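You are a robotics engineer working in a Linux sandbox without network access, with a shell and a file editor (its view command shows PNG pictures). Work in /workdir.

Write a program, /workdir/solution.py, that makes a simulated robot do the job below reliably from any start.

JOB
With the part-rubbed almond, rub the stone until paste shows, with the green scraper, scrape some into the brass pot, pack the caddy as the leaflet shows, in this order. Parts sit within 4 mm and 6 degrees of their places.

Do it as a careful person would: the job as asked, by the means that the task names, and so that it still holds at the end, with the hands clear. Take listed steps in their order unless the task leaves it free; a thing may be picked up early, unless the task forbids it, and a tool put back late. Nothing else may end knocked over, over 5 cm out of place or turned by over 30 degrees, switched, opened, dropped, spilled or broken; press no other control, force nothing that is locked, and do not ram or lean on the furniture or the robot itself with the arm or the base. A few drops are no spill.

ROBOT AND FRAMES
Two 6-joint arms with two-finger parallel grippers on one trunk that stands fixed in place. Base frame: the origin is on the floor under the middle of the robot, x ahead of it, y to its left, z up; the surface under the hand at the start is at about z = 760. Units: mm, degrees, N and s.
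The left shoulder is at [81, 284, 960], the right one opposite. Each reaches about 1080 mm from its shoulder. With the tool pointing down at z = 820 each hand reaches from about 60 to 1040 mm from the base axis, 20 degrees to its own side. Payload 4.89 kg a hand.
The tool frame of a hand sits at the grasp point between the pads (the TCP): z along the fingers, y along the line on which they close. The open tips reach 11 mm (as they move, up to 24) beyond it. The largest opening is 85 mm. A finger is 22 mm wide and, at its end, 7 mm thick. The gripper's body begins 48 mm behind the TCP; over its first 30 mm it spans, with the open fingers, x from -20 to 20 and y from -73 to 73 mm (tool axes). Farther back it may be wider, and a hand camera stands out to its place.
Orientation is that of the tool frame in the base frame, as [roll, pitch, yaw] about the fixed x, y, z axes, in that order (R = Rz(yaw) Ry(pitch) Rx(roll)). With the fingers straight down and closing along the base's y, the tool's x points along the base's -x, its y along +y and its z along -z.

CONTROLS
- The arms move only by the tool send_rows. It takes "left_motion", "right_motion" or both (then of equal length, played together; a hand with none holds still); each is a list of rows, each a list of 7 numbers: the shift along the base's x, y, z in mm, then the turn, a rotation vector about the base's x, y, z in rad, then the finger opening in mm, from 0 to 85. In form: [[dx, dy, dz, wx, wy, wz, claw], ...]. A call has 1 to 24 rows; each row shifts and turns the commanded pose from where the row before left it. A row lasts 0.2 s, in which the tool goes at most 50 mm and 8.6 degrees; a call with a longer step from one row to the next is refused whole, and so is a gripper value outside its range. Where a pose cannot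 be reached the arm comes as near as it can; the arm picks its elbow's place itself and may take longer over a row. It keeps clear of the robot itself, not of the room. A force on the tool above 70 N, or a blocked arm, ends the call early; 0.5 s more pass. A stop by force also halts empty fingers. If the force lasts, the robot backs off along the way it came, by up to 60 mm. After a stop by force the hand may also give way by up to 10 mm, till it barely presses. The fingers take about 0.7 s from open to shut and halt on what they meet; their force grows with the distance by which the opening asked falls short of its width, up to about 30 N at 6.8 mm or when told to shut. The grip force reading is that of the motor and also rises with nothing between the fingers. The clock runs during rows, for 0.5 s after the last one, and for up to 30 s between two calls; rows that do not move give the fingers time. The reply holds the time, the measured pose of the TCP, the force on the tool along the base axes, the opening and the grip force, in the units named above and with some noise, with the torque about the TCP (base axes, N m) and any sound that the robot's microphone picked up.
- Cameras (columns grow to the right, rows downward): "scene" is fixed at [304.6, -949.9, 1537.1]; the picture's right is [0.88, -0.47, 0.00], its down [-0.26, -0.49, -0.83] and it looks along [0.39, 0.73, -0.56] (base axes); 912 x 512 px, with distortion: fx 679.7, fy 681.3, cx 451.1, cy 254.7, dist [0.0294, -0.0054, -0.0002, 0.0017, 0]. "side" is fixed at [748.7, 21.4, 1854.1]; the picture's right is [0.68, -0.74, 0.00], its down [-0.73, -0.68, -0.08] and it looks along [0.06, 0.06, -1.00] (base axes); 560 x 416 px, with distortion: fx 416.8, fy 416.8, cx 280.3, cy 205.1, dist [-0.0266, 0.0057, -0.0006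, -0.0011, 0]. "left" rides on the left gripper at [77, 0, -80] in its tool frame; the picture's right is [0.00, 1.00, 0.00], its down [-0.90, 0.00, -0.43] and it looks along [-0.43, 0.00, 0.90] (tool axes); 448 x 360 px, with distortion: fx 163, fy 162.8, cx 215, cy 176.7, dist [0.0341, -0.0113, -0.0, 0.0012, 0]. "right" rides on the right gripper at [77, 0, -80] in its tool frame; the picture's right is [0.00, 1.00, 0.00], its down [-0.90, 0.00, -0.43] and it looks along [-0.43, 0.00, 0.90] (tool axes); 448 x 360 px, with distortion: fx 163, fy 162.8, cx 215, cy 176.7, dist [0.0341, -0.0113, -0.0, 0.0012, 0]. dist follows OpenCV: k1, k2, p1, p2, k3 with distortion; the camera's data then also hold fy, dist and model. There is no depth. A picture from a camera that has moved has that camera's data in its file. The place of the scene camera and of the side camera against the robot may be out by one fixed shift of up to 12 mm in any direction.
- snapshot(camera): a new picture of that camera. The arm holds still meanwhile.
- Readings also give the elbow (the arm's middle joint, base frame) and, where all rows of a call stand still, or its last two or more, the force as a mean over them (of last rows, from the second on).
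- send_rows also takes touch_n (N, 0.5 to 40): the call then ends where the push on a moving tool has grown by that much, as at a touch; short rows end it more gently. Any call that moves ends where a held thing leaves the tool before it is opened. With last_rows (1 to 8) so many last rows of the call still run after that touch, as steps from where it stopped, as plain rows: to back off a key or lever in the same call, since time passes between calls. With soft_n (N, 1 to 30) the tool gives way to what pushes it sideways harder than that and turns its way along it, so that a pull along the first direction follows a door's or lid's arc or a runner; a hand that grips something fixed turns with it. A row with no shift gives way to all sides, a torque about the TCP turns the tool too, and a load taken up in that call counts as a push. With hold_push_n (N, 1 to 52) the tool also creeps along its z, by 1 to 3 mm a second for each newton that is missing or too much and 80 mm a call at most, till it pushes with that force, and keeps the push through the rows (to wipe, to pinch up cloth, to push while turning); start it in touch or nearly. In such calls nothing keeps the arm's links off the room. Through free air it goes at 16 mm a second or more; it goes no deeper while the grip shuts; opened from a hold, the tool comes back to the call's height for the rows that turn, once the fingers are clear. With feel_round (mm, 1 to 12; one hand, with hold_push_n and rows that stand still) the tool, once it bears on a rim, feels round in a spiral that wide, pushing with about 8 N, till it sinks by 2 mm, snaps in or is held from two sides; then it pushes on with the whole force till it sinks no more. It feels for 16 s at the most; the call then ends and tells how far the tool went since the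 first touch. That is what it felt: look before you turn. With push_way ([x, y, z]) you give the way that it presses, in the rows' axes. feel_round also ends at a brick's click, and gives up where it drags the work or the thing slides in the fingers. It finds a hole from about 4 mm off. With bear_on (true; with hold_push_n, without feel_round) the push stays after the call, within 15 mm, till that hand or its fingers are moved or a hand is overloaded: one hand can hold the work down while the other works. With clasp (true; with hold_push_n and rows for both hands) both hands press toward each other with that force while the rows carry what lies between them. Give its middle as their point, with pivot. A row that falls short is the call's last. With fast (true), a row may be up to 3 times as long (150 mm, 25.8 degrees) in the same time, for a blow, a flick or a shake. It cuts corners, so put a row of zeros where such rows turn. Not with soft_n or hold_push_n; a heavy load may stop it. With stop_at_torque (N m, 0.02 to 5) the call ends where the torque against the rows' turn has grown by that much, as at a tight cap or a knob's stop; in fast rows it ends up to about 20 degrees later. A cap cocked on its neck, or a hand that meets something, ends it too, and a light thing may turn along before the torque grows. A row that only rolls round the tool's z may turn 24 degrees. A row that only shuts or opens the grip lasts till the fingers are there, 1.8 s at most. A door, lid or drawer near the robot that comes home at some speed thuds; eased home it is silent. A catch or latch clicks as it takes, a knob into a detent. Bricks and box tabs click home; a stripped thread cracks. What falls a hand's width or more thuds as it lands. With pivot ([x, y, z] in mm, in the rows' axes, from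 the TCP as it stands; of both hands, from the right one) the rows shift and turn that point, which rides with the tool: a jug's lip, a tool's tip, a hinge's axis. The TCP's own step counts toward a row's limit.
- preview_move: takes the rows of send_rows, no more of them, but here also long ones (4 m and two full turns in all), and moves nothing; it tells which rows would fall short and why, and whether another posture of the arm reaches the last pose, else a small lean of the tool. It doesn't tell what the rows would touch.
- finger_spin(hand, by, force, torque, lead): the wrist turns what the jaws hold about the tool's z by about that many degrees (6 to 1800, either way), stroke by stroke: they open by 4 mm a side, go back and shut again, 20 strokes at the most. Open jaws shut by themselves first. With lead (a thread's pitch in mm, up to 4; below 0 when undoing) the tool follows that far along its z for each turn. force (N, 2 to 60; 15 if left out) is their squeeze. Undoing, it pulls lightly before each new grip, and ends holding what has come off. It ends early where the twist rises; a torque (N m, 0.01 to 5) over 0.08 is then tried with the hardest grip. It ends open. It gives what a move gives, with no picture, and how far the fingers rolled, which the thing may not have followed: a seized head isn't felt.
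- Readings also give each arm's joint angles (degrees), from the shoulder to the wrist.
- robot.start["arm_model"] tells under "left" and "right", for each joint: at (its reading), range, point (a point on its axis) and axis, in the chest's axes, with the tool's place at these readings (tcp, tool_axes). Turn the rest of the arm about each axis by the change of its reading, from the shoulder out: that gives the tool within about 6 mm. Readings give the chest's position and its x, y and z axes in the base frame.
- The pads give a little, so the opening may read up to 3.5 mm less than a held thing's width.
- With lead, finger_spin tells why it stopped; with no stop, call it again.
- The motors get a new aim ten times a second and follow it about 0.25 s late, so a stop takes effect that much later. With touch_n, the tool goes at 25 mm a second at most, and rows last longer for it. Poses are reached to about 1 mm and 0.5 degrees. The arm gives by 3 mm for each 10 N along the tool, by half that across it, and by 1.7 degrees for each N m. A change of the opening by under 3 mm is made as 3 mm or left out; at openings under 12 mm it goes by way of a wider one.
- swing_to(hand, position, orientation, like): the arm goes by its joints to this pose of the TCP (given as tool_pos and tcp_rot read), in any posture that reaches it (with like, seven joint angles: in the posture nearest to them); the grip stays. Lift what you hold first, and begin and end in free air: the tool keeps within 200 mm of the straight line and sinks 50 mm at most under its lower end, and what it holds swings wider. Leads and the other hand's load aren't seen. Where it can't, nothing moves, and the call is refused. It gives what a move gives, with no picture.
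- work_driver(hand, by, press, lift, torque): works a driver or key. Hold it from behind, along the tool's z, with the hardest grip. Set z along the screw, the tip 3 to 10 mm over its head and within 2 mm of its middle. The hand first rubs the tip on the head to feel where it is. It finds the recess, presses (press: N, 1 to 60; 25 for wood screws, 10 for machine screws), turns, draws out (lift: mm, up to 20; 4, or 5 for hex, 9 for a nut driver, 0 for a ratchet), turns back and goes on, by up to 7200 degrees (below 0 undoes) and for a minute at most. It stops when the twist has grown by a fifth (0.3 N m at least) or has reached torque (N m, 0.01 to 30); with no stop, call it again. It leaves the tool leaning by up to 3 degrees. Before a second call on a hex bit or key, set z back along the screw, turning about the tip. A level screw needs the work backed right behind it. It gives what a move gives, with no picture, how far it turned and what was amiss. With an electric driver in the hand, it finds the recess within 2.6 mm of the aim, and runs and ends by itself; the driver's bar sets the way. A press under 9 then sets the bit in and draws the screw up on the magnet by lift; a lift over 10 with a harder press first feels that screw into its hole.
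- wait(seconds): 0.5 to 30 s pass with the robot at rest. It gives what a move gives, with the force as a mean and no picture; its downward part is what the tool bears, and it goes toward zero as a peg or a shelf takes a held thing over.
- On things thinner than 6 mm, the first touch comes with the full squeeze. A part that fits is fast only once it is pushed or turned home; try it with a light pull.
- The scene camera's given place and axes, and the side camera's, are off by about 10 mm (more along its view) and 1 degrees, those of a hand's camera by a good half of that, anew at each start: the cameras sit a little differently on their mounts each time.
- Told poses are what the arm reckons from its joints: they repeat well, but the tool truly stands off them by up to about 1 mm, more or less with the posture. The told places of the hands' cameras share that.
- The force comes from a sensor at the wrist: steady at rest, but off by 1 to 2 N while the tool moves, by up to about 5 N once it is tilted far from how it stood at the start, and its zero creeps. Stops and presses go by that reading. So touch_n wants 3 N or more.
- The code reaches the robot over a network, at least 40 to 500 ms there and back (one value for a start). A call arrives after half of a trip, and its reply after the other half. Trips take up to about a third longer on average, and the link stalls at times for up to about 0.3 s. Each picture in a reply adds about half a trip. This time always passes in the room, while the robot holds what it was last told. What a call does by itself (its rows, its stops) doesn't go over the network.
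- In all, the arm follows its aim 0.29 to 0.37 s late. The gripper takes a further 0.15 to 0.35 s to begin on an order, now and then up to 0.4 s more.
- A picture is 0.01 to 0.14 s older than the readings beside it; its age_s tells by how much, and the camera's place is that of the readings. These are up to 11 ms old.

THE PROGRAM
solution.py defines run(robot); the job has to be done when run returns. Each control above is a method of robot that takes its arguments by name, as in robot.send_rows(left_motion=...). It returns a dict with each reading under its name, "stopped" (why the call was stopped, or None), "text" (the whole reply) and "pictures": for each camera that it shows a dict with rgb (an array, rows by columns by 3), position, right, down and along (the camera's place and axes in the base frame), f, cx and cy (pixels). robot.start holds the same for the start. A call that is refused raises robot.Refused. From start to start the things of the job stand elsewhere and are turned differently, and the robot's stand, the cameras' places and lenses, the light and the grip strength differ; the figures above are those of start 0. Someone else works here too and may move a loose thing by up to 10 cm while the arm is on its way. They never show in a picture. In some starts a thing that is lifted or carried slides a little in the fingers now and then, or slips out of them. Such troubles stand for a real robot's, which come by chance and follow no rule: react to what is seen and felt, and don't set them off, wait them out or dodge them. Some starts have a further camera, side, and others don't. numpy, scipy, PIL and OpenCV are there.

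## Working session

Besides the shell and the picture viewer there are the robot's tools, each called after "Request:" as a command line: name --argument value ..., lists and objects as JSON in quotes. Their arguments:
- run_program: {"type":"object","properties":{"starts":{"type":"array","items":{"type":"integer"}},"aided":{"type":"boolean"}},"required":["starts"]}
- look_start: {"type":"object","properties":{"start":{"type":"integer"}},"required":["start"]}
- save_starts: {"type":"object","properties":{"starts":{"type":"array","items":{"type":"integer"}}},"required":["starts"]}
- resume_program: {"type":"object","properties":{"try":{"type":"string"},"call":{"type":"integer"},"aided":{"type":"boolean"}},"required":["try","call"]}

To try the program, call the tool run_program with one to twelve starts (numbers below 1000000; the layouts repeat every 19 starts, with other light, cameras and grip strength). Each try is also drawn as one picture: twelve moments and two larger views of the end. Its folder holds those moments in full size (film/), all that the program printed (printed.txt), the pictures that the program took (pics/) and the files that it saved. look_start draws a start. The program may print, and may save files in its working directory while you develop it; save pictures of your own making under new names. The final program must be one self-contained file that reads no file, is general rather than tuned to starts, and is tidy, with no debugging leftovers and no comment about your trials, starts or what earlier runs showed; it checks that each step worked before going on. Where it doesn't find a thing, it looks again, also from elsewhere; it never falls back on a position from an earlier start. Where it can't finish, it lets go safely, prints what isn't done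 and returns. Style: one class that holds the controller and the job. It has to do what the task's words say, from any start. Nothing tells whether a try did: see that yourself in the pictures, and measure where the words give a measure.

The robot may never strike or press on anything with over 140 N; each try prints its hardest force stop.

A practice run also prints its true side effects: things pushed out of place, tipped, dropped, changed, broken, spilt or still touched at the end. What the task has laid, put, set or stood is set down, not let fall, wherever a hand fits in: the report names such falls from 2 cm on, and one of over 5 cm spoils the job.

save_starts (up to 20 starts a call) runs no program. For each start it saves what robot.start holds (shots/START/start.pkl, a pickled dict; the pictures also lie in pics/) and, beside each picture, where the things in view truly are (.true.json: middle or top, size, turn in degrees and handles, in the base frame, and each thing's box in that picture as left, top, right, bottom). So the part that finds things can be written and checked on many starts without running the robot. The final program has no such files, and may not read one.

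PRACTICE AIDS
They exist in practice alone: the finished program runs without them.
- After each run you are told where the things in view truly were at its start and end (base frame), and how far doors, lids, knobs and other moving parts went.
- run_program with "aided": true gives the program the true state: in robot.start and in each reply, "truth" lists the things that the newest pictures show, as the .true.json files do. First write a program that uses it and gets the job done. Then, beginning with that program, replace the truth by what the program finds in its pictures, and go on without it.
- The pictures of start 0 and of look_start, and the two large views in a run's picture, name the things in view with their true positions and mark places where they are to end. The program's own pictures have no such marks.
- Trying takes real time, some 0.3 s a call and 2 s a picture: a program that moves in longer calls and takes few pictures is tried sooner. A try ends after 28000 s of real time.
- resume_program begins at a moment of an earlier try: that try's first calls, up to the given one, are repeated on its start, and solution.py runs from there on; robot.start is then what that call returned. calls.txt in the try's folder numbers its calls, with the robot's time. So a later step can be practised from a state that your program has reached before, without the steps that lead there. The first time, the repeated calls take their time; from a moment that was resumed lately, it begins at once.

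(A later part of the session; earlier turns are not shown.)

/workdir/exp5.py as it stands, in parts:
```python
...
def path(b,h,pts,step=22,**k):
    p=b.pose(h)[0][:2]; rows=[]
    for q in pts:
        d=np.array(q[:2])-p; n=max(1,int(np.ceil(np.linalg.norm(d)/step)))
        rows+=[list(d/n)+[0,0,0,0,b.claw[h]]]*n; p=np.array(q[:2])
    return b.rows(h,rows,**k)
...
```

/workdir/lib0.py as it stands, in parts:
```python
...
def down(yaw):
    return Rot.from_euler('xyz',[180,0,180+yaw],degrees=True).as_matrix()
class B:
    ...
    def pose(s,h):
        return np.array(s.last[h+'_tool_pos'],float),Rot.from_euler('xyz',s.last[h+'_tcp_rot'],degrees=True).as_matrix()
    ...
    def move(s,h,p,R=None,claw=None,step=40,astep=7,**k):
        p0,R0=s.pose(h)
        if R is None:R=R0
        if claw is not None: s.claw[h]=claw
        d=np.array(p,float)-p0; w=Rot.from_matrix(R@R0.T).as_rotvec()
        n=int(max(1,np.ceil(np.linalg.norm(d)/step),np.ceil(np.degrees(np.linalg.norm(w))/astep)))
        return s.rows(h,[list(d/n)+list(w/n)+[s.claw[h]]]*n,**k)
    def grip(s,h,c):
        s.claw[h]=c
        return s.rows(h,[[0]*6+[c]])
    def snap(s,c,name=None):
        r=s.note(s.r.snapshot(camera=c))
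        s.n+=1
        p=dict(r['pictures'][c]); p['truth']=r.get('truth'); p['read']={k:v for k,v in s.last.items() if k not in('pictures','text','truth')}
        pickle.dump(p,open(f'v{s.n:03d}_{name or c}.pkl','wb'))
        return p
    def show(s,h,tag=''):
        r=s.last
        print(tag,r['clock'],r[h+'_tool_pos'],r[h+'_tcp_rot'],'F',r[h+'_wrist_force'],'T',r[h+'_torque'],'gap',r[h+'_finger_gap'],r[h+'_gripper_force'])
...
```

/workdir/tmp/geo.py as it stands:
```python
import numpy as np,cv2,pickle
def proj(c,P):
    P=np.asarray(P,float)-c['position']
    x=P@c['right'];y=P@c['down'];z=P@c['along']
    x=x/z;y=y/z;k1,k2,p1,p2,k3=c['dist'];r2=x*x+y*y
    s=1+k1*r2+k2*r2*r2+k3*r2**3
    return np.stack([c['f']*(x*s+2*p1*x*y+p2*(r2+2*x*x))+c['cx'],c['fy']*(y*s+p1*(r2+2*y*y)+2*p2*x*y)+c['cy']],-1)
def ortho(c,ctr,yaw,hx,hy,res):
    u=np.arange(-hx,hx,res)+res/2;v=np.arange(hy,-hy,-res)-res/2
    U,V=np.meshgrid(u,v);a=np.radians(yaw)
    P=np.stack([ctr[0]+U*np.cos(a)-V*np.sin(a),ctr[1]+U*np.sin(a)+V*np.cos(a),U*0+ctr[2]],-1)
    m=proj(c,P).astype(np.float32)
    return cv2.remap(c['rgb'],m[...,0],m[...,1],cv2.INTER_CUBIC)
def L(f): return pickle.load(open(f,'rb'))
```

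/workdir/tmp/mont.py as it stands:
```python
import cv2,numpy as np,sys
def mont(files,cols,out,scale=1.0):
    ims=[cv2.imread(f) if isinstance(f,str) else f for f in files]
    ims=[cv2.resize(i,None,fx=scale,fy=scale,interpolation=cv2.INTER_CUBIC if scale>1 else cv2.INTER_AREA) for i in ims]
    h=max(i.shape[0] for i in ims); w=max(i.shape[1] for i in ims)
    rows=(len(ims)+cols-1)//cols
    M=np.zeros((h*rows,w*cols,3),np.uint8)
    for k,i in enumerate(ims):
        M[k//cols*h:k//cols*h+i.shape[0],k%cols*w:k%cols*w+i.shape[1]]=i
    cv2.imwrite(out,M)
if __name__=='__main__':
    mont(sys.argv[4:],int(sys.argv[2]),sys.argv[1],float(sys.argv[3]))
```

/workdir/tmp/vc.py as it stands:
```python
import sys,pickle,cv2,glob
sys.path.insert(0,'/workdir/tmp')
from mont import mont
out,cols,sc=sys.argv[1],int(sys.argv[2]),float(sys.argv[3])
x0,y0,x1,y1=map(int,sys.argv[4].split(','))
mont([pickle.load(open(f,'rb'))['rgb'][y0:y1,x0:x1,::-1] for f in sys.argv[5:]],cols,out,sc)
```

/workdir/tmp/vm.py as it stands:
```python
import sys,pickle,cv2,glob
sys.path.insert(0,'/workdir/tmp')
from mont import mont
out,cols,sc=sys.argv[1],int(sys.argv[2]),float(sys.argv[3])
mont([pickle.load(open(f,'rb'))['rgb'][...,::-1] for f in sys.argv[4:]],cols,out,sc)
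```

```bash
cd /workdir; cut -c1-150 runs/021*/printed.txt | head -14; python3 tmp/vm.py tmp/a.png 3 1.3 $(ls runs/021*/v*.pkl | grep -v -e scene -e side)
```

```text
STOP stopped in row 6 (right hand): the force on the tool changed by as much as was asked; the 
at [789.6, -202.3, 799.3] F[-0.5, 0.1, 1.0] g19.9 0.0 rel[ -1.   0. -20.] y149.0 t0 st[791.0, -188.0, 769.0]
at [790.3, -201.7, 800.1] F[-0.5, 0.0, 0.4] g19.9 0.1 rel[ -1.  -0. -21.] y149.0 t0 st[791.0, -188.0, 769.0]
grip [791.0, -201.7, 805.5] F[-1.1, -0.4, 10.3] g0.0 23.9 rel[ -1.   1. -26.] y151.0 t0 st[791.0, -187.0, 769.0]
lift [790.9, -201.9, 805.6] F[1.4, 2.0, 8.9] g0.0 23.6 rel[ -1.   1. -27.] y151.0 t0 st[791.0, -188.0, 769.0]
STOP stopped in row 1 (right hand): the held thing left the tool; the commanded pose is now the
 20.3 [775.1, -76.6, 890.9] [179.9, 45.1, 80.0] F [-1.8, 1.1, 0.0] T [-0.1, -0.17, 0.2] gap 0.0 27.3
 22.0 [774.3, -137.1, 809.4] [-179.9, 45.0, 79.9] F [-1.4, 1.6, 0.5] T [-0.1, -0.12, 0.16] gap 0.0 27.3
STOP stopped in row 14 (left hand): the force on the tool changed by as much as was asked; the 
 25.7 [774.1, -136.7, 799.1] [180.0, 45.0, 80.0] F [-1.0, 0.7, 1.0] T [-0.06, -0.12, 0.14] gap 0.0 24.5
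 27.9 [774.2, -136.6, 799.0] [179.9, 45.3, 79.8] F [-2.9, 1.2, 8.2] T [-0.06, -0.07, 0.13] gap 0.0 23.9
STOP stopped in row 3 (right hand): the force on the tool changed by as much as was asked; the 
touch [812.0, -200.8, 805.9] F[-0.5, -0.5, 0.7] g0.0 24.0 rel[ -7.   4. -27.] y149.0 t0 st[793.0, -187.0, 769.0]
rub 24 -0.57 [812.5, -201.6, 804.9] F[-0.4, -0.6, 0.2] g0.0 27.5 rel[-14.  14. -26.] y150.0 t1 st[793.0, -187.0, 769.0] [-1.3, 0.5, 0.8]
```

View /workdir/tmp/a.png

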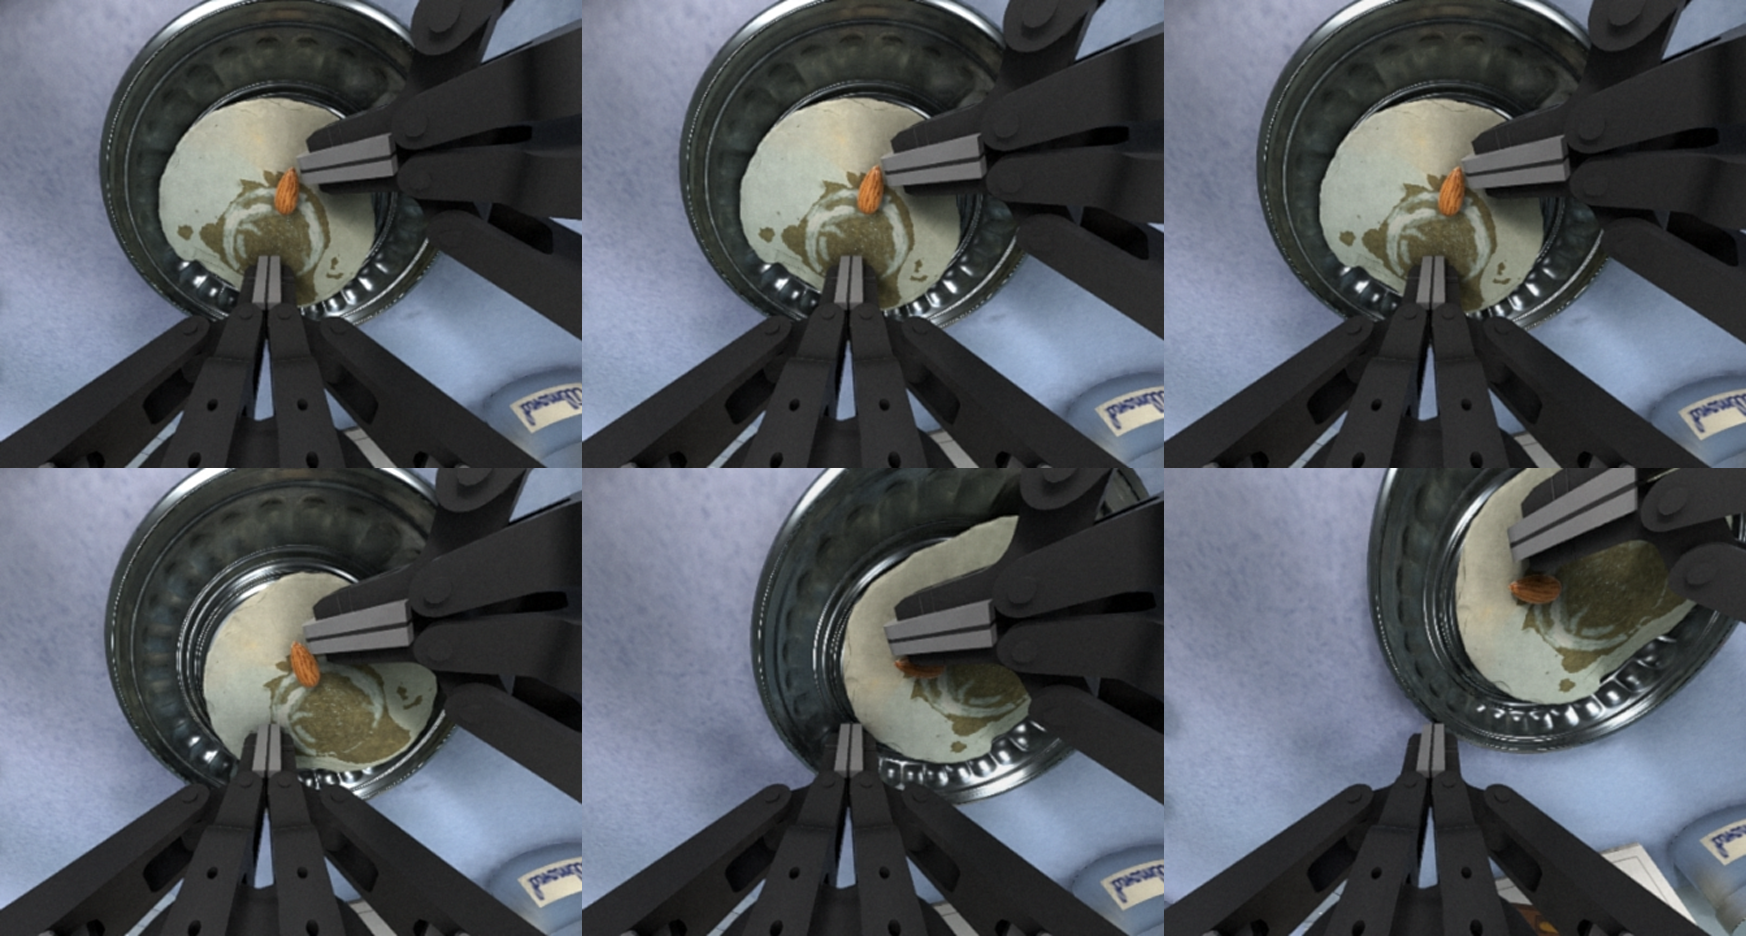

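```bash
cd /workdir; cat > exp7.py <<'E'
A='part-rubbed almond'; S='rubbing stone'; G='green scraper'; PO='brass pot'
def zf(b,h,n=A):
    r=b.last; f=r[h+'_wrist_force']
    t=b.truth[n]
    return f"{r[h+'_tool_pos']} F{f} g{r[h+'_finger_gap']} {r[h+'_gripper_force']} rel{np.round(np.array(t['centre'])-r[h+'_tool_pos'])} y{t['yaw']} t{t['tilt']} st{b.truth[S]['centre'][:2]}"
def pitch(R,a): return R@Rot.from_euler('y',a,degrees=True).as_matrix()
def hold(b):
    st=np.array(b.truth[S]['centre'])
    RL=pitch(down(-100),-45)
    tip=np.array([st[0]+6,st[1]+40,775])
    off=RL@np.array([11,0,24.0])
    b.move('left',tip-off+[0,60,90],RL,30)
    b.move('left',tip-off+[0,0,8],RL)
    b.move('left',tip-off+[0,0,-6],RL,touch_n=3,step=1); b.show('left')
    b.rows('left',[[0]*6+[30]]*8,hold_push_n=15,push_way=[0,0,-1],bear_on=True); b.show('left')
def run(robot):
    b=B(robot); h='right'; T=b.truth; b.claw[h]=0
    st=np.array(T[S]['centre']); c=st[:2]+[0,-14]
    p=b.pose(h)[0]
    b.move(h,p+[0,0,5]); b.move(h,[c[0]+14,c[1],805])
    hold(b)
    b.move(h,[c[0]+14,c[1],790],touch_n=3,step=1); print('touch',zf(b,h))
    for j,(n,F) in enumerate([(24,3),(24,3),(24,3),(12,3),(12,3),(12,3),(12,4),(12,4),(12,4),(12,5),(12,5),(12,5),(8,5),(8,5),(8,5)]):
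        f=b.last[h+'_wrist_force'][2]
        dz=-np.clip(F-f,-2,3)*0.25
        ang=np.arange(25)*2*np.pi/n
        P=np.diff(14*np.c_[np.cos(ang),np.sin(ang)],axis=0)
        rows=[[d[0],d[1],dz if i==0 else 0,0,0,0,0] for i,d in enumerate(P)]
        b.rows(h,rows); print('rub',n,round(dz,2),zf(b,h),b.last['left_wrist_force'][2])
        if j%3==2: b.snap(h,'rub')
    p=b.pose(h)[0]
    b.move(h,p+[0,0,15]);b.move(h,p+[20,-30,15]); b.snap(h,'after'); print(list(b.truth))
E
cat lib0.py exp7.py > solution.py
```

```text
(no output)
```

Request:
resume_program --try "010_start17" --call 9 --aided true

```text
start 17: the program ran to its end; ended at 128 s after 30 calls; force stops 0; side effects: stone is still touched; picture: runs/022_start17/film.png
truly, at the start (base frame, mm): part-rubbed almond middle [789.0, -202.0, 779.0], turned 149.0 degrees; rubbing stone middle [791.0, -188.0, 769.0], turned -89.0 degrees; green scraper middle [529.0, -42.0, 767.0], turned 14.0 degrees; brass pot middle [690.0, -403.0, 773.0], turned -92.0 degrees; teak caddy middle [582.0, -246.0, 769.0], turned -97.0 degrees; face-pack spatula middle [504.0, -569.0, 764.0], turned -110.0 degrees; sandalwood stick middle [592.0, 52.0, 768.0], turned 8.0 degrees; turmeric root middle [601.0, 101.0, 767.0], turned -5.0 degrees; nutmeg middle [579.0, 169.0, 769.0], turned -4.0 degrees; pot lid middle [584.0, -474.0, 773.0], turned -89.0 degrees; almond middle [713.0, 121.0, 764.0], turned 26.0 degrees; small steel bowl middle [720.0, -497.0, 775.0], turned -94.0 degrees; almond middle [737.0, 36.0, 768.0], turned 101.0 degrees; almond middle [699.0, -26.0, 764.0], turned -54.0 degrees; wide steel bowl middle [753.0, 32.0, 776.0], turned -94.0 degrees; almond middle [757.0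, 47.0, 768.0], turned 76.0 degrees
truly, at the end (base frame, mm): part-rubbed almond middle [822.0, -232.0, 796.0], turned 148.0 degrees; rubbing stone middle [793.0, -187.0, 769.0], turned -88.0 degrees; green scraper middle [529.0, -42.0, 767.0], turned 14.0 degrees; brass pot middle [690.0, -403.0, 773.0], turned -92.0 degrees; teak caddy middle [582.0, -246.0, 769.0], turned -97.0 degrees; face-pack spatula middle [504.0, -569.0, 764.0], turned -110.0 degrees; sandalwood stick middle [592.0, 52.0, 768.0], turned 8.0 degrees; turmeric root middle [601.0, 101.0, 767.0], turned -5.0 degrees; nutmeg middle [579.0, 169.0, 769.0], turned -4.0 degrees; pot lid middle [584.0, -474.0, 773.0], turned -89.0 degrees; fluted steel plate middle [792.0, -180.0, 771.0], turned -88.0 degrees; almond middle [699.0, -26.0, 764.0], turned -54.0 degrees; almond middle [752.0, 18.0, 768.0], turned -74.0 degrees; almond middle [773.0, 30.0, 768.0], turned -89.0 degrees; wide steel bowl middle [753.0, 32.0, 776.0], turned -94.0 degrees; almond middle [737.0, 36.0, 768.0], turned 101.0 degrees
ped in row 11 (left hand): the force on the tool changed by as much as was asked; the 
 28.8 [798.9, -137.3, 799.1] [-180.0, 45.3, 80.1] F [-1.0, 0.7, 2.1] T [0.06, -0.1, 0.11] gap 29.6 0.2
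 31.4 [799.4, -137.3, 798.9] [179.9, 45.7, 79.9] F [-4.6, 1.3, 15.8] T [-0.02, 0.05, 0.13] gap 30.0 1.0
STOP stopped in row 6 (right hand): the force on the tool changed by as much as was asked; the 
touch [804.6, -201.0, 801.2] F[0.0, 0.1, 0.4] g10.5 33.9 rel[ -2.   0. -20.] y148.0 t26 st[792.0, -188.0]
rub 24 -0.65 [804.6, -201.5, 801.0] F[-0.8, -1.5, 2.4] g10.5 33.6 rel[ -2.   0. -21.] y148.0 t26 st[792.0, -188.0] 15.1
rub 24 -0.15 [804.8, -201.4, 801.0] F[-0.2, -1.8, 2.1] g10.5 33.5 rel[ -2.   0. -21.] y148.0 t26 st[792.0, -188.0] 15.3
rub 24 -0.22 [804.5, -201.4, 801.0] F[-0.3, -2.0, 2.4] g10.5 34.3 rel[ -2.   0. -21.] y148.0 t26 st[792.0, -187.0] 15.1
rub 12 -0.15 [804.2, -201.7, 801.0] F[-0.9, -2.6, 3.7] g10.5 33.7 rel[ -2.  -0. -21.] y148.0 t26 st[792.0, -187.0] 15.2
rub 12 0.18 [804.1, -201.5, 801.0] F[-0.8, -2.0, 3.1] g10.5 34.5 rel[ -2.   0. -21.] y148.0 t26 st[792.0, -187.0] 15.2
rub 12 0.03 [804.3, -202.0, 801.0] F[-0.3, -2.3, 3.4] g10.5 33.6 rel[ -2.   0. -21.] y148.0 t27 st[792.0, -187.0] 15.1
rub 12 -0.15 [804.0, -202.7, 801.2] F[-1.0, -2.9, 4.8] g10.5 33.9 rel[ -2.   1. -21.] y148.0 t27 st[792.0, -187.0] 15.1
rub 12 0.2 [804.3, -202.4, 801.2] F[-0.9, -1.8, 3.6] g10.5 33.7 rel[ -2.   0. -20.] y148.0 t27 st[793.0, -187.0] 15.0
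rub 12 -0.1 [803.9, -203.1, 801.2] F[-1.5, -2.9, 4.9] g10.5 34.0 rel[ -2.   0. -21.] y148.0 t27 st[793.0, -187.0] 15.1
rub 12 -0.02 [804.3, -202.9, 801.2] F[-1.4, -2.7, 4.9] g10.5 34.0 rel[ -2.  -0. -21.] y148.0 t27 st[793.0, -187.0] 15.0
rub 12 -0.02 [804.3, -202.7, 801.2] F[-0.9, -3.2, 5.1] g10.5 33.6 rel[ -2.   1. -21.] y148.0 t27 st[793.0, -187.0] 14.9
rub 12 0.02 [804.1, -202.4, 801.2] F[-1.6, -3.0, 4.7] g10.5 33.4 rel[ -2.   0. -21.] y148.0 t27 st[793.0, -187.0] 14.9
rub 8 -0.07 [804.1, -202.8, 801.2] F[-2.0, -2.7, 4.8] g10.5 33.9 rel[ -2.   1. -20.] y148.0 t27 st[793.0, -187.0] 15.1
rub 8 -0.05 [804.1, -202.3, 801.2] F[-1.8, -2.8, 5.1] g10.5 34.0 rel[ -2.   0. -21.] y148.0 t27 st[793.0, -187.0] 14.8
rub 8 0.02 [804.0, -202.5, 801.2] F[-1.6, -3.6, 5.0] g10.5 33.8 rel[ -2.   0. -20.] y148.0 t27 st[793.0, -187.0] 14.8
['part-rubbed almond', 'rubbing stone', 'green scraper', 'brass pot', 'teak caddy', 'face-pack spatula', 'sandalwood stick', 'turmeric root', 'nutmeg', 'pot lid', 'fluted steel plate', 'almond', 'wide steel bowl']
```

```bash
cd /workdir; cut -c1-150 runs/022*/printed.txt | head -8; python3 tmp/vm.py tmp/a.png 3 1.3 $(ls runs/022*/v*.pkl | grep -v -e scene -e side)
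```

```text
STOP stopped in row 11 (left hand): the force on the tool changed by as much as was asked; the 
 28.8 [798.9, -137.3, 799.1] [-180.0, 45.3, 80.1] F [-1.0, 0.7, 2.1] T [0.06, -0.1, 0.11] gap 29.6 0.2
 31.4 [799.4, -137.3, 798.9] [179.9, 45.7, 79.9] F [-4.6, 1.3, 15.8] T [-0.02, 0.05, 0.13] gap 30.0 1.0
STOP stopped in row 6 (right hand): the force on the tool changed by as much as was asked; the 
touch [804.6, -201.0, 801.2] F[0.0, 0.1, 0.4] g10.5 33.9 rel[ -2.   0. -20.] y148.0 t26 st[792.0, -188.0]
rub 24 -0.65 [804.6, -201.5, 801.0] F[-0.8, -1.5, 2.4] g10.5 33.6 rel[ -2.   0. -21.] y148.0 t26 st[792.0, -188.0] 15.1
rub 24 -0.15 [804.8, -201.4, 801.0] F[-0.2, -1.8, 2.1] g10.5 33.5 rel[ -2.   0. -21.] y148.0 t26 st[792.0, -188.0] 15.3
rub 24 -0.22 [804.5, -201.4, 801.0] F[-0.3, -2.0, 2.4] g10.5 34.3 rel[ -2.   0. -21.] y148.0 t26 st[792.0, -187.0] 15.1
```

View /workdir/tmp/a.png

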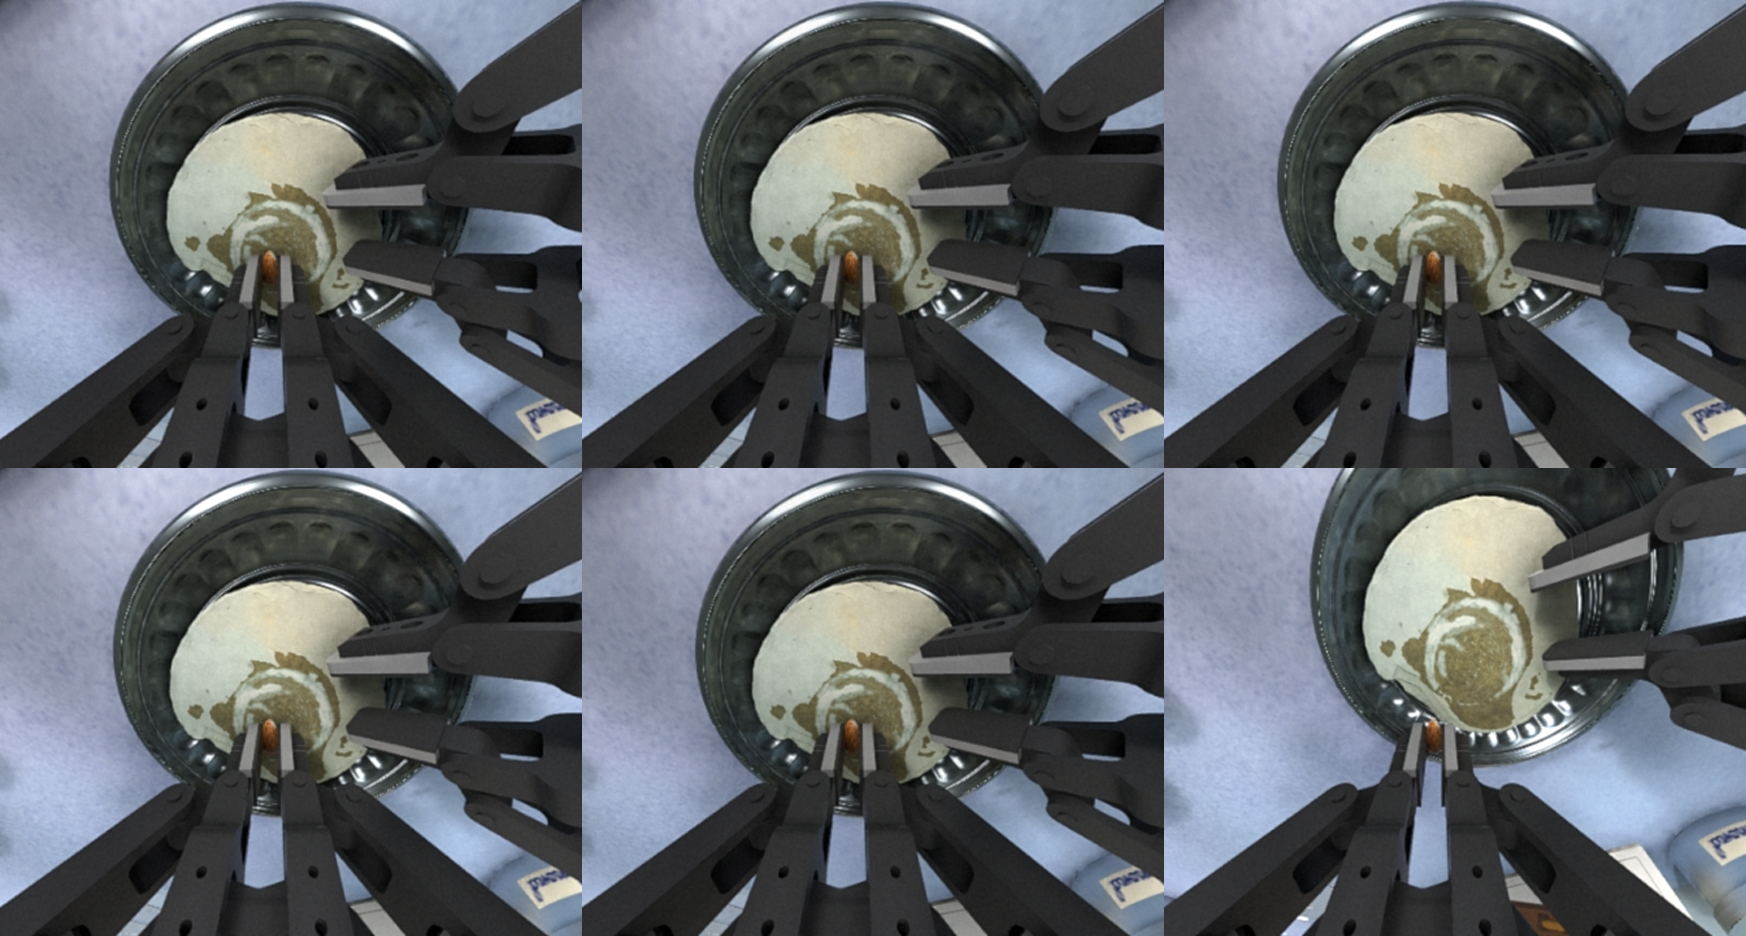

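```bash
cd /workdir; tail -6 runs/022*/calls.txt | tr '\n' ';'; python3 - <<'E'
s=open('exp7.py').read()
s=s[:s.index('def run')]+'''def run(robot):
    b=B(robot); h='right'; T=b.truth; b.claw[h]=0
    for j,(n,F) in enumerate([(8,7),(8,7),(8,7),(8,9),(8,9),(8,9),(8,11),(8,11),(8,11),(6,13),(6,13),(6,13)]):
        f=b.last[h+'_wrist_force'][2]
        dz=-np.clip(F-f,-2,3)*0.28
        ang=np.arange(25)*2*np.pi/n
        P=np.diff(16*np.c_[np.cos(ang),np.sin(ang)],axis=0)
        if j%3==2: P=np.array([[-14,0]]*3+[[14,0]]*3)[np.arange(24)%6]
        rows=[[d[0],d[1],dz if i==0 else 0,0,0,0,0] for i,d in enumerate(P)]
        b.rows(h,rows); print('rub',n,round(dz,2),zf(b,h),b.last['left_wrist_force'][2])
        if j%3==2: b.snap(h,'rub')
    p=b.pose(h)[0]
    b.move(h,p+[0,0,15]);b.move(h,p+[20,-30,15]); b.snap(h,'after'); print(list(b.truth))
'''
open('exp8.py','w').write(s)
E
cat lib0.py exp8.py > solution.py
```

```text
34 118.3 s send_rows;35 124.1 s send_rows;36 124.5 s snapshot;37 126.0 s send_rows;38 127.3 s send_rows;39 127.8 s snapshot;
```

Request:
resume_program --try "022_start17" --call 35 --aided true

```text
start 17: the program ran to its end; ended at 200 s after 19 calls; force stops 0; side effects: stone is still touched; picture: runs/023_start17/film.png
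truly, at the start (base frame, mm): part-rubbed almond middle [789.0, -202.0, 779.0], turned 149.0 degrees; rubbing stone middle [791.0, -188.0, 769.0], turned -89.0 degrees; green scraper middle [529.0, -42.0, 767.0], turned 14.0 degrees; brass pot middle [690.0, -403.0, 773.0], turned -92.0 degrees; teak caddy middle [582.0, -246.0, 769.0], turned -97.0 degrees; face-pack spatula middle [504.0, -569.0, 764.0], turned -110.0 degrees; sandalwood stick middle [592.0, 52.0, 768.0], turned 8.0 degrees; turmeric root middle [601.0, 101.0, 767.0], turned -5.0 degrees; nutmeg middle [579.0, 169.0, 769.0], turned -4.0 degrees; pot lid middle [584.0, -474.0, 773.0], turned -89.0 degrees; almond middle [713.0, 121.0, 764.0], turned 26.0 degrees; small steel bowl middle [720.0, -497.0, 775.0], turned -94.0 degrees; almond middle [737.0, 36.0, 768.0], turned 101.0 degrees; almond middle [699.0, -26.0, 764.0], turned -54.0 degrees; wide steel bowl middle [753.0, 32.0, 776.0], turned -94.0 degrees; almond middle [757.0, 47.0, 768.0], turned 76.0 degrees
truly, at the end (base frame, mm): part-rubbed almond middle [823.0, -232.0, 795.0], turned 152.0 degrees; rubbing stone middle [794.0, -187.0, 769.0], turned -87.0 degrees; green scraper middle [529.0, -42.0, 767.0], turned 14.0 degrees; brass pot middle [690.0, -403.0, 773.0], turned -92.0 degrees; teak caddy middle [582.0, -246.0, 769.0], turned -97.0 degrees; face-pack spatula middle [504.0, -569.0, 764.0], turned -110.0 degrees; sandalwood stick middle [592.0, 52.0, 768.0], turned 8.0 degrees; turmeric root middle [601.0, 101.0, 767.0], turned -5.0 degrees; nutmeg middle [579.0, 169.0, 769.0], turned -4.0 degrees; pot lid middle [584.0, -474.0, 773.0], turned -89.0 degrees; fluted steel plate middle [794.0, -180.0, 771.0], turned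 -87.0 degrees; almond middle [699.0, -26.0, 764.0], turned -54.0 degrees; almond middle [752.0, 18.0, 768.0], turned -74.0 degrees; almond middle [773.0, 30.0, 768.0], turned -89.0 degrees; wide steel bowl middle [753.0, 32.0, 776.0], turned -94.0 degrees; almond middle [737.0, 36.0, 768.0], turned 101.0 degrees
rub 8 -0.56 [804.1, -202.6, 801.0] F[-1.1, -3.2, 5.0] g10.5 34.0 rel[ -2.   1. -20.] y148.0 t27 st[793.0, -187.0] 14.9
rub 8 -0.56 [803.7, -203.2, 800.9] F[-2.5, -4.4, 7.2] g10.5 33.6 rel[ -2.   0. -21.] y148.0 t27 st[793.0, -187.0] 14.7
rub 8 0.06 [803.5, -201.2, 800.8] F[-5.8, -0.2, 6.8] g10.5 33.8 rel[ -2.   0. -20.] y148.0 t27 st[793.0, -187.0] 14.8
rub 8 -0.62 [804.0, -203.2, 800.8] F[-2.4, -4.9, 7.0] g10.5 33.5 rel[ -2.   0. -21.] y148.0 t27 st[793.0, -187.0] 14.5
rub 8 -0.56 [804.0, -203.6, 800.8] F[-3.4, -5.8, 9.2] g10.1 33.6 rel[ -2.   1. -21.] y148.0 t27 st[793.0, -187.0] 14.5
rub 8 0.06 [803.0, -201.0, 801.1] F[-6.9, -0.4, 9.8] g10.1 34.1 rel[ -2.   0. -20.] y148.0 t27 st[793.0, -187.0] 13.9
rub 8 -0.34 [803.9, -203.8, 801.0] F[-3.0, -5.5, 9.1] g10.1 33.9 rel[ -2.   1. -21.] y148.0 t27 st[793.0, -187.0] 14.7
rub 8 -0.53 [804.1, -203.5, 799.8] F[-3.3, -5.9, 8.7] g10.1 34.1 rel[ -2.  -0. -20.] y151.0 t37 st[794.0, -187.0] 14.9
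rub 8 -0.64 [802.8, -201.2, 799.9] F[-6.6, -1.1, 9.4] g10.1 33.4 rel[ -2.   0. -20.] y151.0 t37 st[794.0, -187.0] 14.3
rub 6 -0.84 [804.5, -202.4, 799.1] F[-1.0, -2.2, 8.1] g10.1 34.3 rel[ -2.   0. -19.] y152.0 t44 st[794.0, -187.0] 14.8
rub 6 -0.84 [804.7, -201.9, 799.1] F[-1.7, -3.1, 10.0] g10.1 33.3 rel[ -2.  -0. -19.] y152.0 t45 st[794.0, -187.0] 14.4
rub 6 -0.84 [804.4, -201.0, 799.3] F[-3.7, -0.6, 12.6] g10.1 34.3 rel[ -1.   0. -19.] y152.0 t45 st[794.0, -187.0] 14.7
['part-rubbed almond', 'rubbing stone', 'green scraper', 'brass pot', 'teak caddy', 'face-pack spatula', 'sandalwood stick', 'turmeric root', 'nutmeg', 'pot lid', 'fluted steel plate', 'almond', 'wide steel bowl']
```

```bash
cd /workdir; python3 tmp/vc.py tmp/a.png 3 2.5 110,40,370,280 $(ls runs/023*/v*.pkl) runs/022*/v006*.pkl
```

```text
(no output)
```

View /workdir/tmp/a.png

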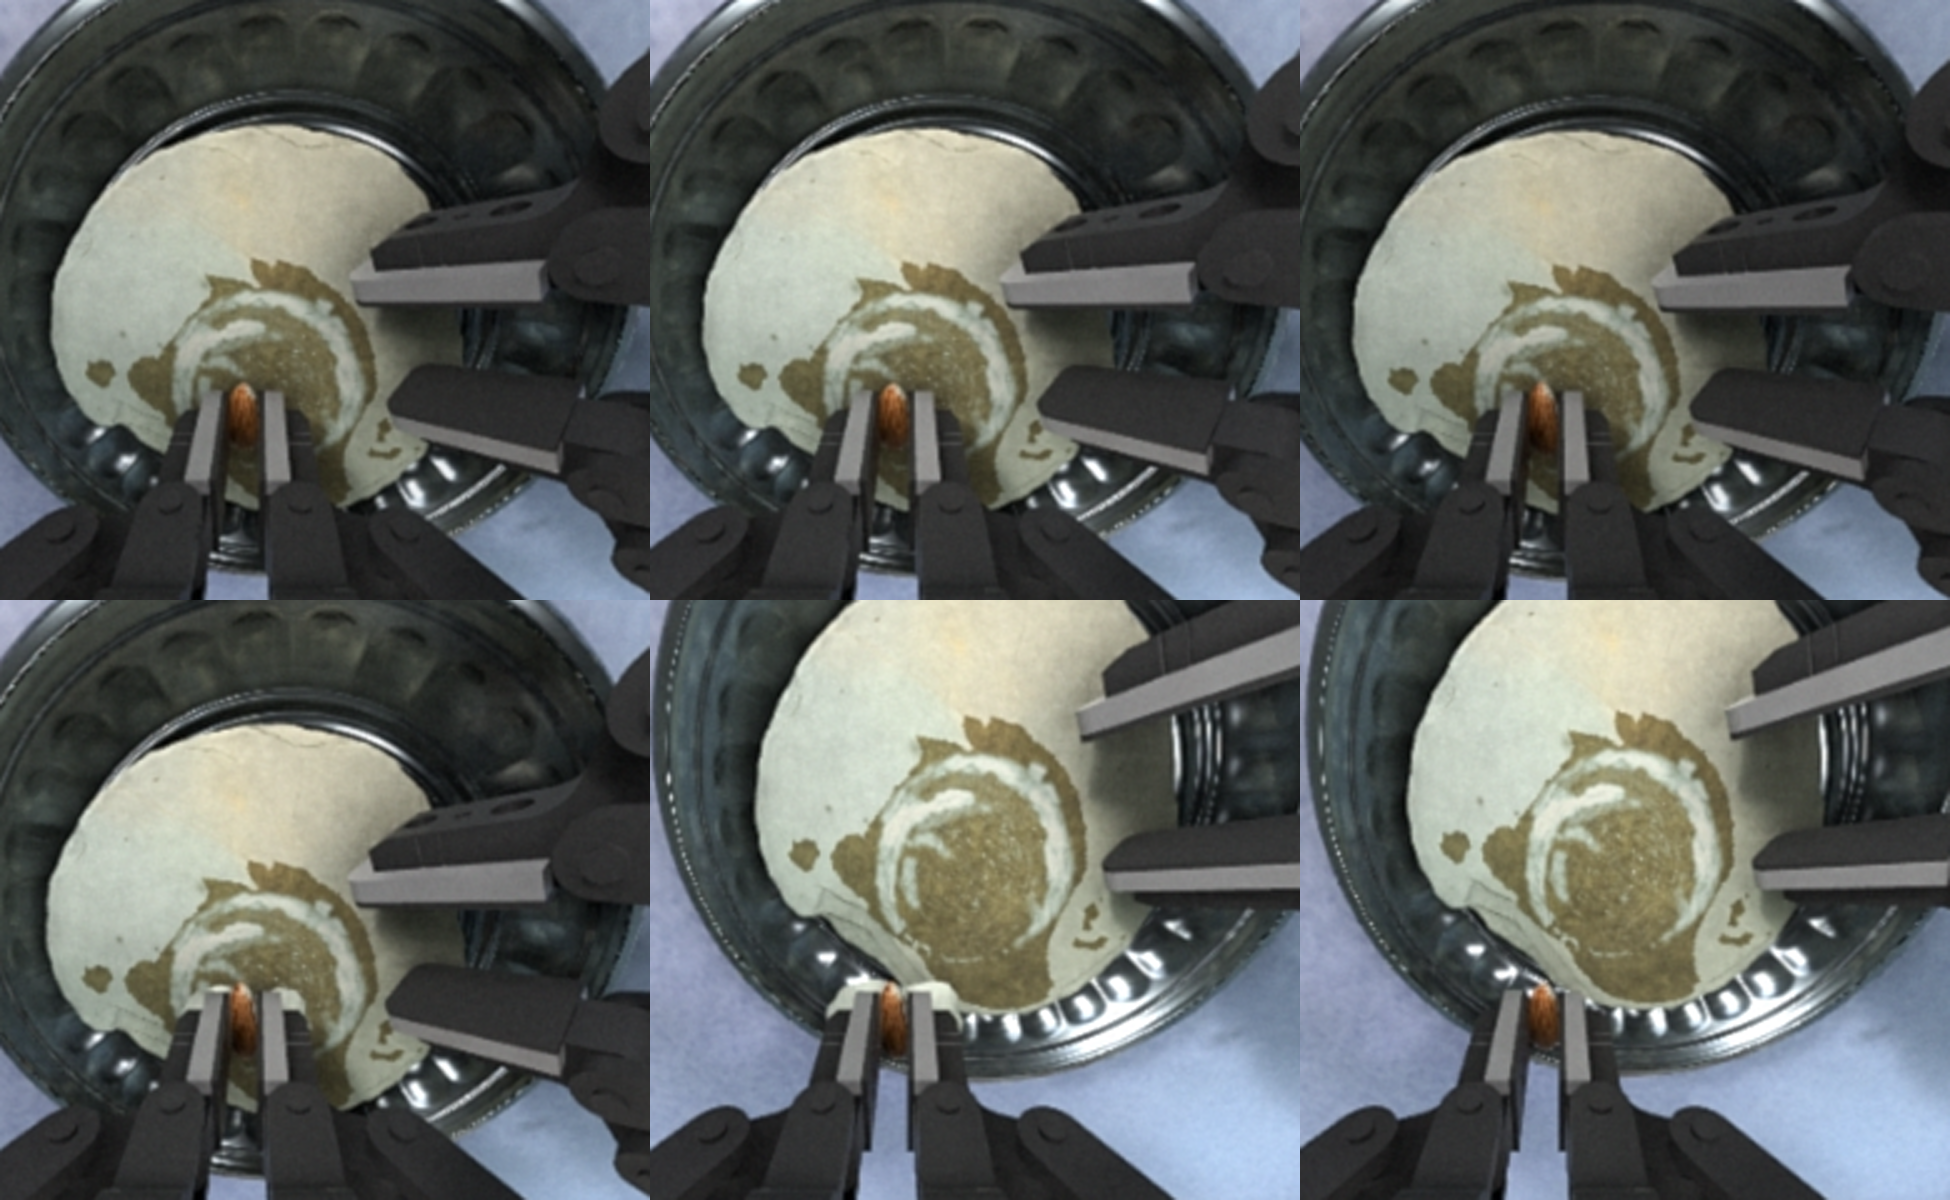

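```bash
cd /workdir; python3 - <<'E'
import sys,glob; sys.path.insert(0,'tmp')
from geo import *; from mont import mont
fs=['runs/017_start17/v003_after.pkl','runs/022_start17/v006_after.pkl','runs/023_start17/v005_after.pkl']
ims=[]
for f in fs:
    c=L(f); t=[x for x in c['truth'] if x['name']=='rubbing stone'][0]; print(t['centre'],t['size'],t['yaw'],t['foot_top_z'],c['position'])
    ims.append(ortho(c,[*t['centre'][:2],775],t['yaw'],62,62,0.2)[...,::-1].copy())
g=[cv2.cvtColor(i,cv2.COLOR_BGR2GRAY).astype(np.float32) for i in ims]
out=[]
for k in range(3):
    W=np.eye(2,3,dtype=np.float32)
    m=np.zeros(g[0].shape,np.uint8); cv2.circle(m,(330,310),190,255,-1)
    _,W=cv2.findTransformECC(g[2],g[k],W,cv2.MOTION_AFFINE,(3,200,1e-6),m,5)
    out.append(cv2.warpAffine(ims[k],W,g[0].shape[::-1],flags=cv2.INTER_LINEAR|cv2.WARP_INVERSE_MAP))
d=[np.clip(128+3*(cv2.GaussianBlur(out[a].astype(np.float32),(0,0),2)-cv2.GaussianBlur(out[b].astype(np.float32),(0,0),2)),0,255).astype(np.uint8) for a,b in((1,0),(2,1),(2,0))]
mont(out+d,3,'tmp/a.png')
E
```

```text
[793.0, -188.0, 769.0] [111.0, 122.0, 13.0] -87.0 [763.0, 775.0] [ 754.9 -166.5  895.4]
[793.0, -187.0, 769.0] [111.0, 122.0, 13.0] -88.0 [762.0, 775.0] [ 759.2 -192.8  896.7]
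[794.0, -187.0, 769.0] [111.0, 122.0, 13.0] -87.0 [762.0, 775.0] [ 759.8 -192.3  894.5]
```

View /workdir/tmp/a.png

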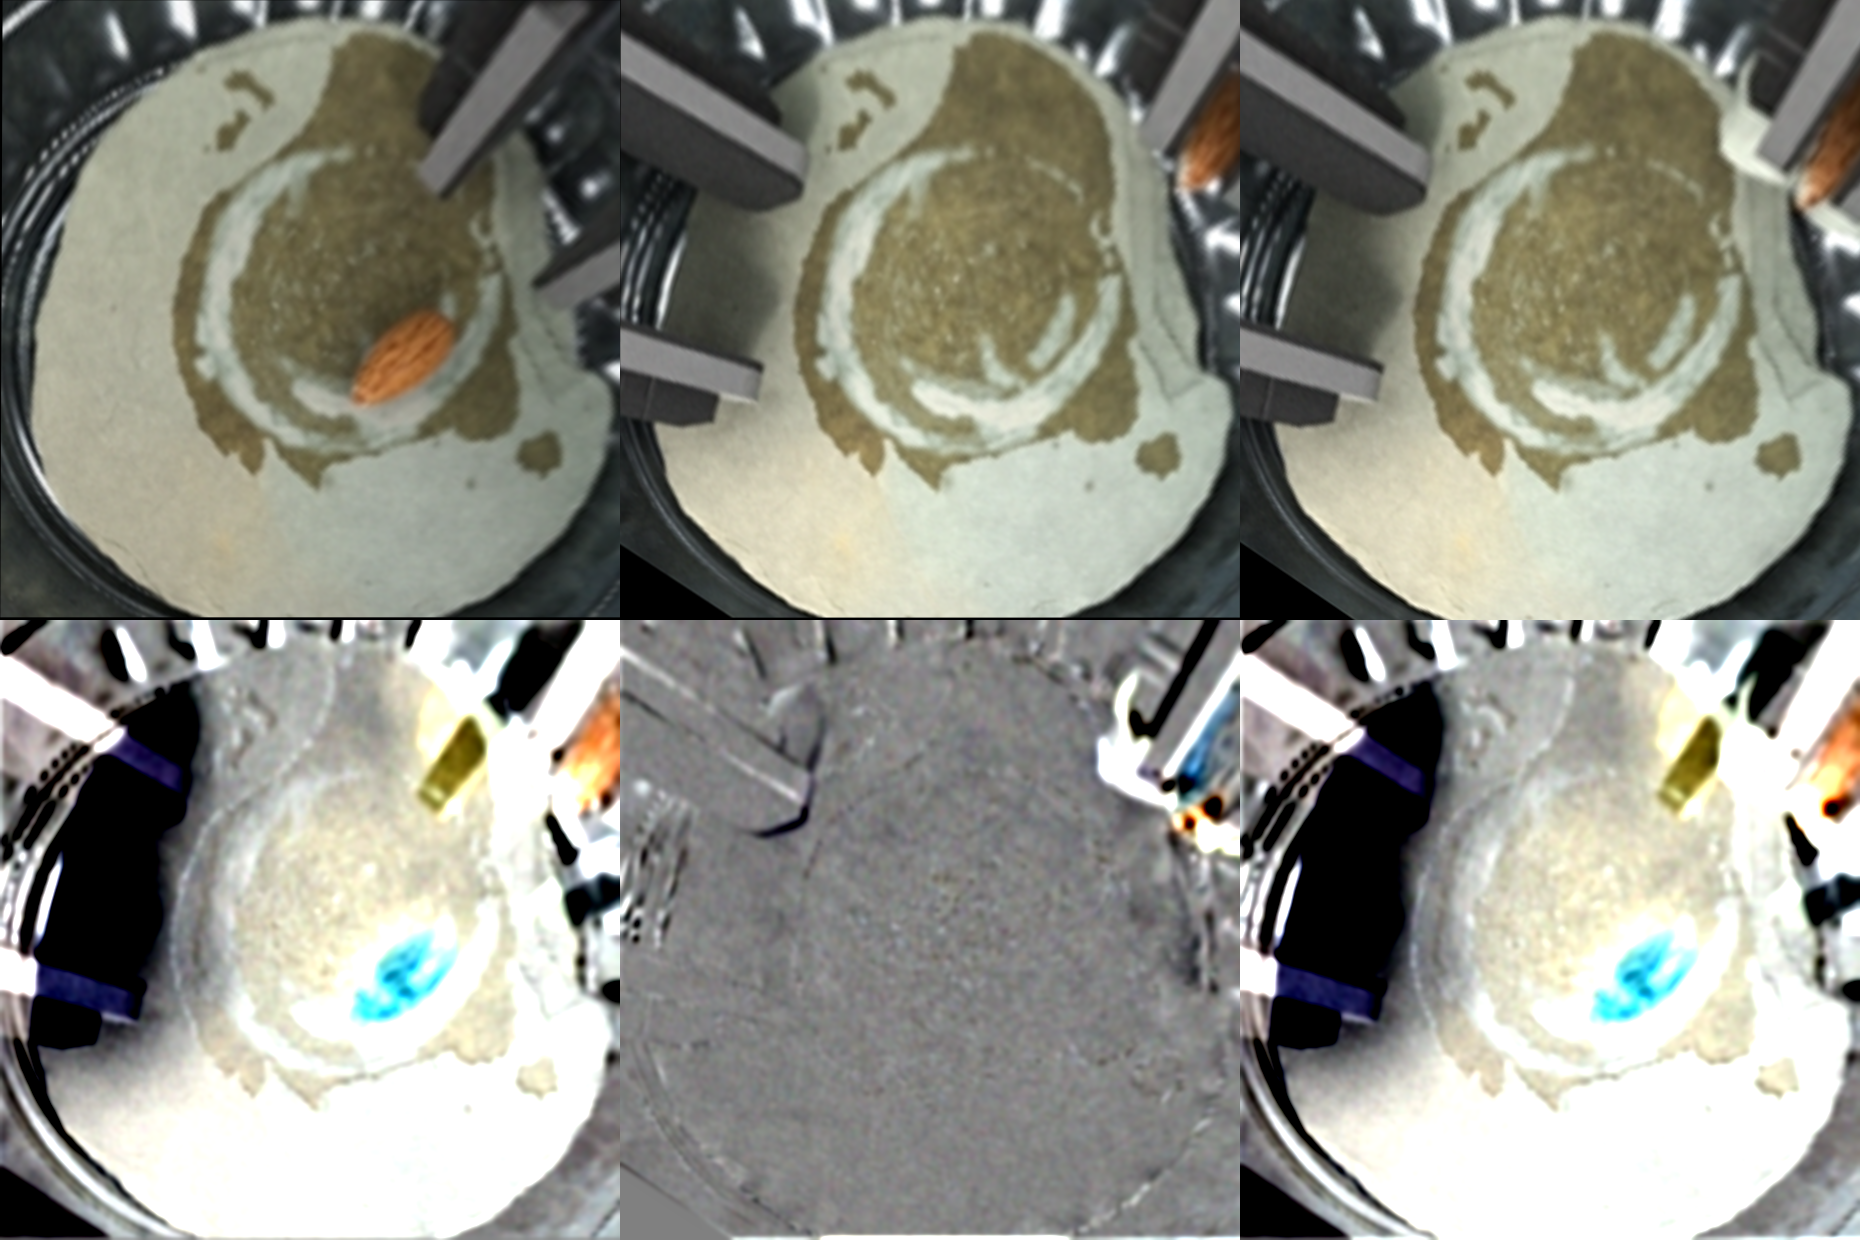

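```bash
cd /workdir; python3 - <<'E'
s=open('exp7.py').read()
s=s[:s.index('def run')]+'''def run(robot):
    b=B(robot); h='right'; T=b.truth; b.claw[h]=0
    st=np.array(T[S]['centre']); p=b.pose(h)[0]
    b.move(h,p+[0,0,6]); b.move(h,[st[0]-22,st[1]-38,806]); b.move(h,[st[0]-22,st[1]-38,801.8]); b.grip(h,20)
    b.move(h,[st[0]-22,st[1]-38,870]); b.t(A)
    b.snap('side'); b.snap('scene')
    g=np.array([529,-42,767.]); gy=14; u=np.array([np.cos(np.radians(gy)),np.sin(np.radians(gy)),0])
    gp=g-8*u; R=down(gy+180)
    b.move(h,[650,-200,900],down(80),30)
    b.move(h,[gp[0],gp[1],860],R); b.show(h)
    b.move(h,[gp[0],gp[1],800],R); b.move(h,[gp[0],gp[1],786],R); b.grip(h,0); print('scr',zf(b,h,G))
    tip=R.T@(np.array([*(g+60*u)[:2],760.5])-b.pose(h)[0]); print(tip)
    b.move(h,[gp[0],gp[1],880],R)
    b.move(h,[650,-200,900],down(90))
    def at(P,hd,pit,**k):
        Rr=pitch(down(hd),-pit)
        return b.move(h,np.array(P,float)-Rr@tip,Rr,**k)
    at([st[0]+28,st[1]-14,810],0,35); b.snap(h,'clean')
    for dy in (-14,):
        at([st[0]+28,st[1]+dy,782],0,35)
        at([st[0]+28,st[1]+dy,770],0,35,touch_n=3,step=1); print('touch',zf(b,h,G))
        p=b.pose(h)[0]
        for k in (1,2):
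            b.move(h,p+[-25*k,0,-0.7],step=6); print('push',zf(b,h,G)); b.snap(h,'scr')
        b.move(h,p+[-50,0,15]); b.snap(h,'up')
    print(list(T))
'''
open('exp8.py','w').write(s)
E
cat lib0.py exp8.py > solution.py
```

```text
(no output)
```

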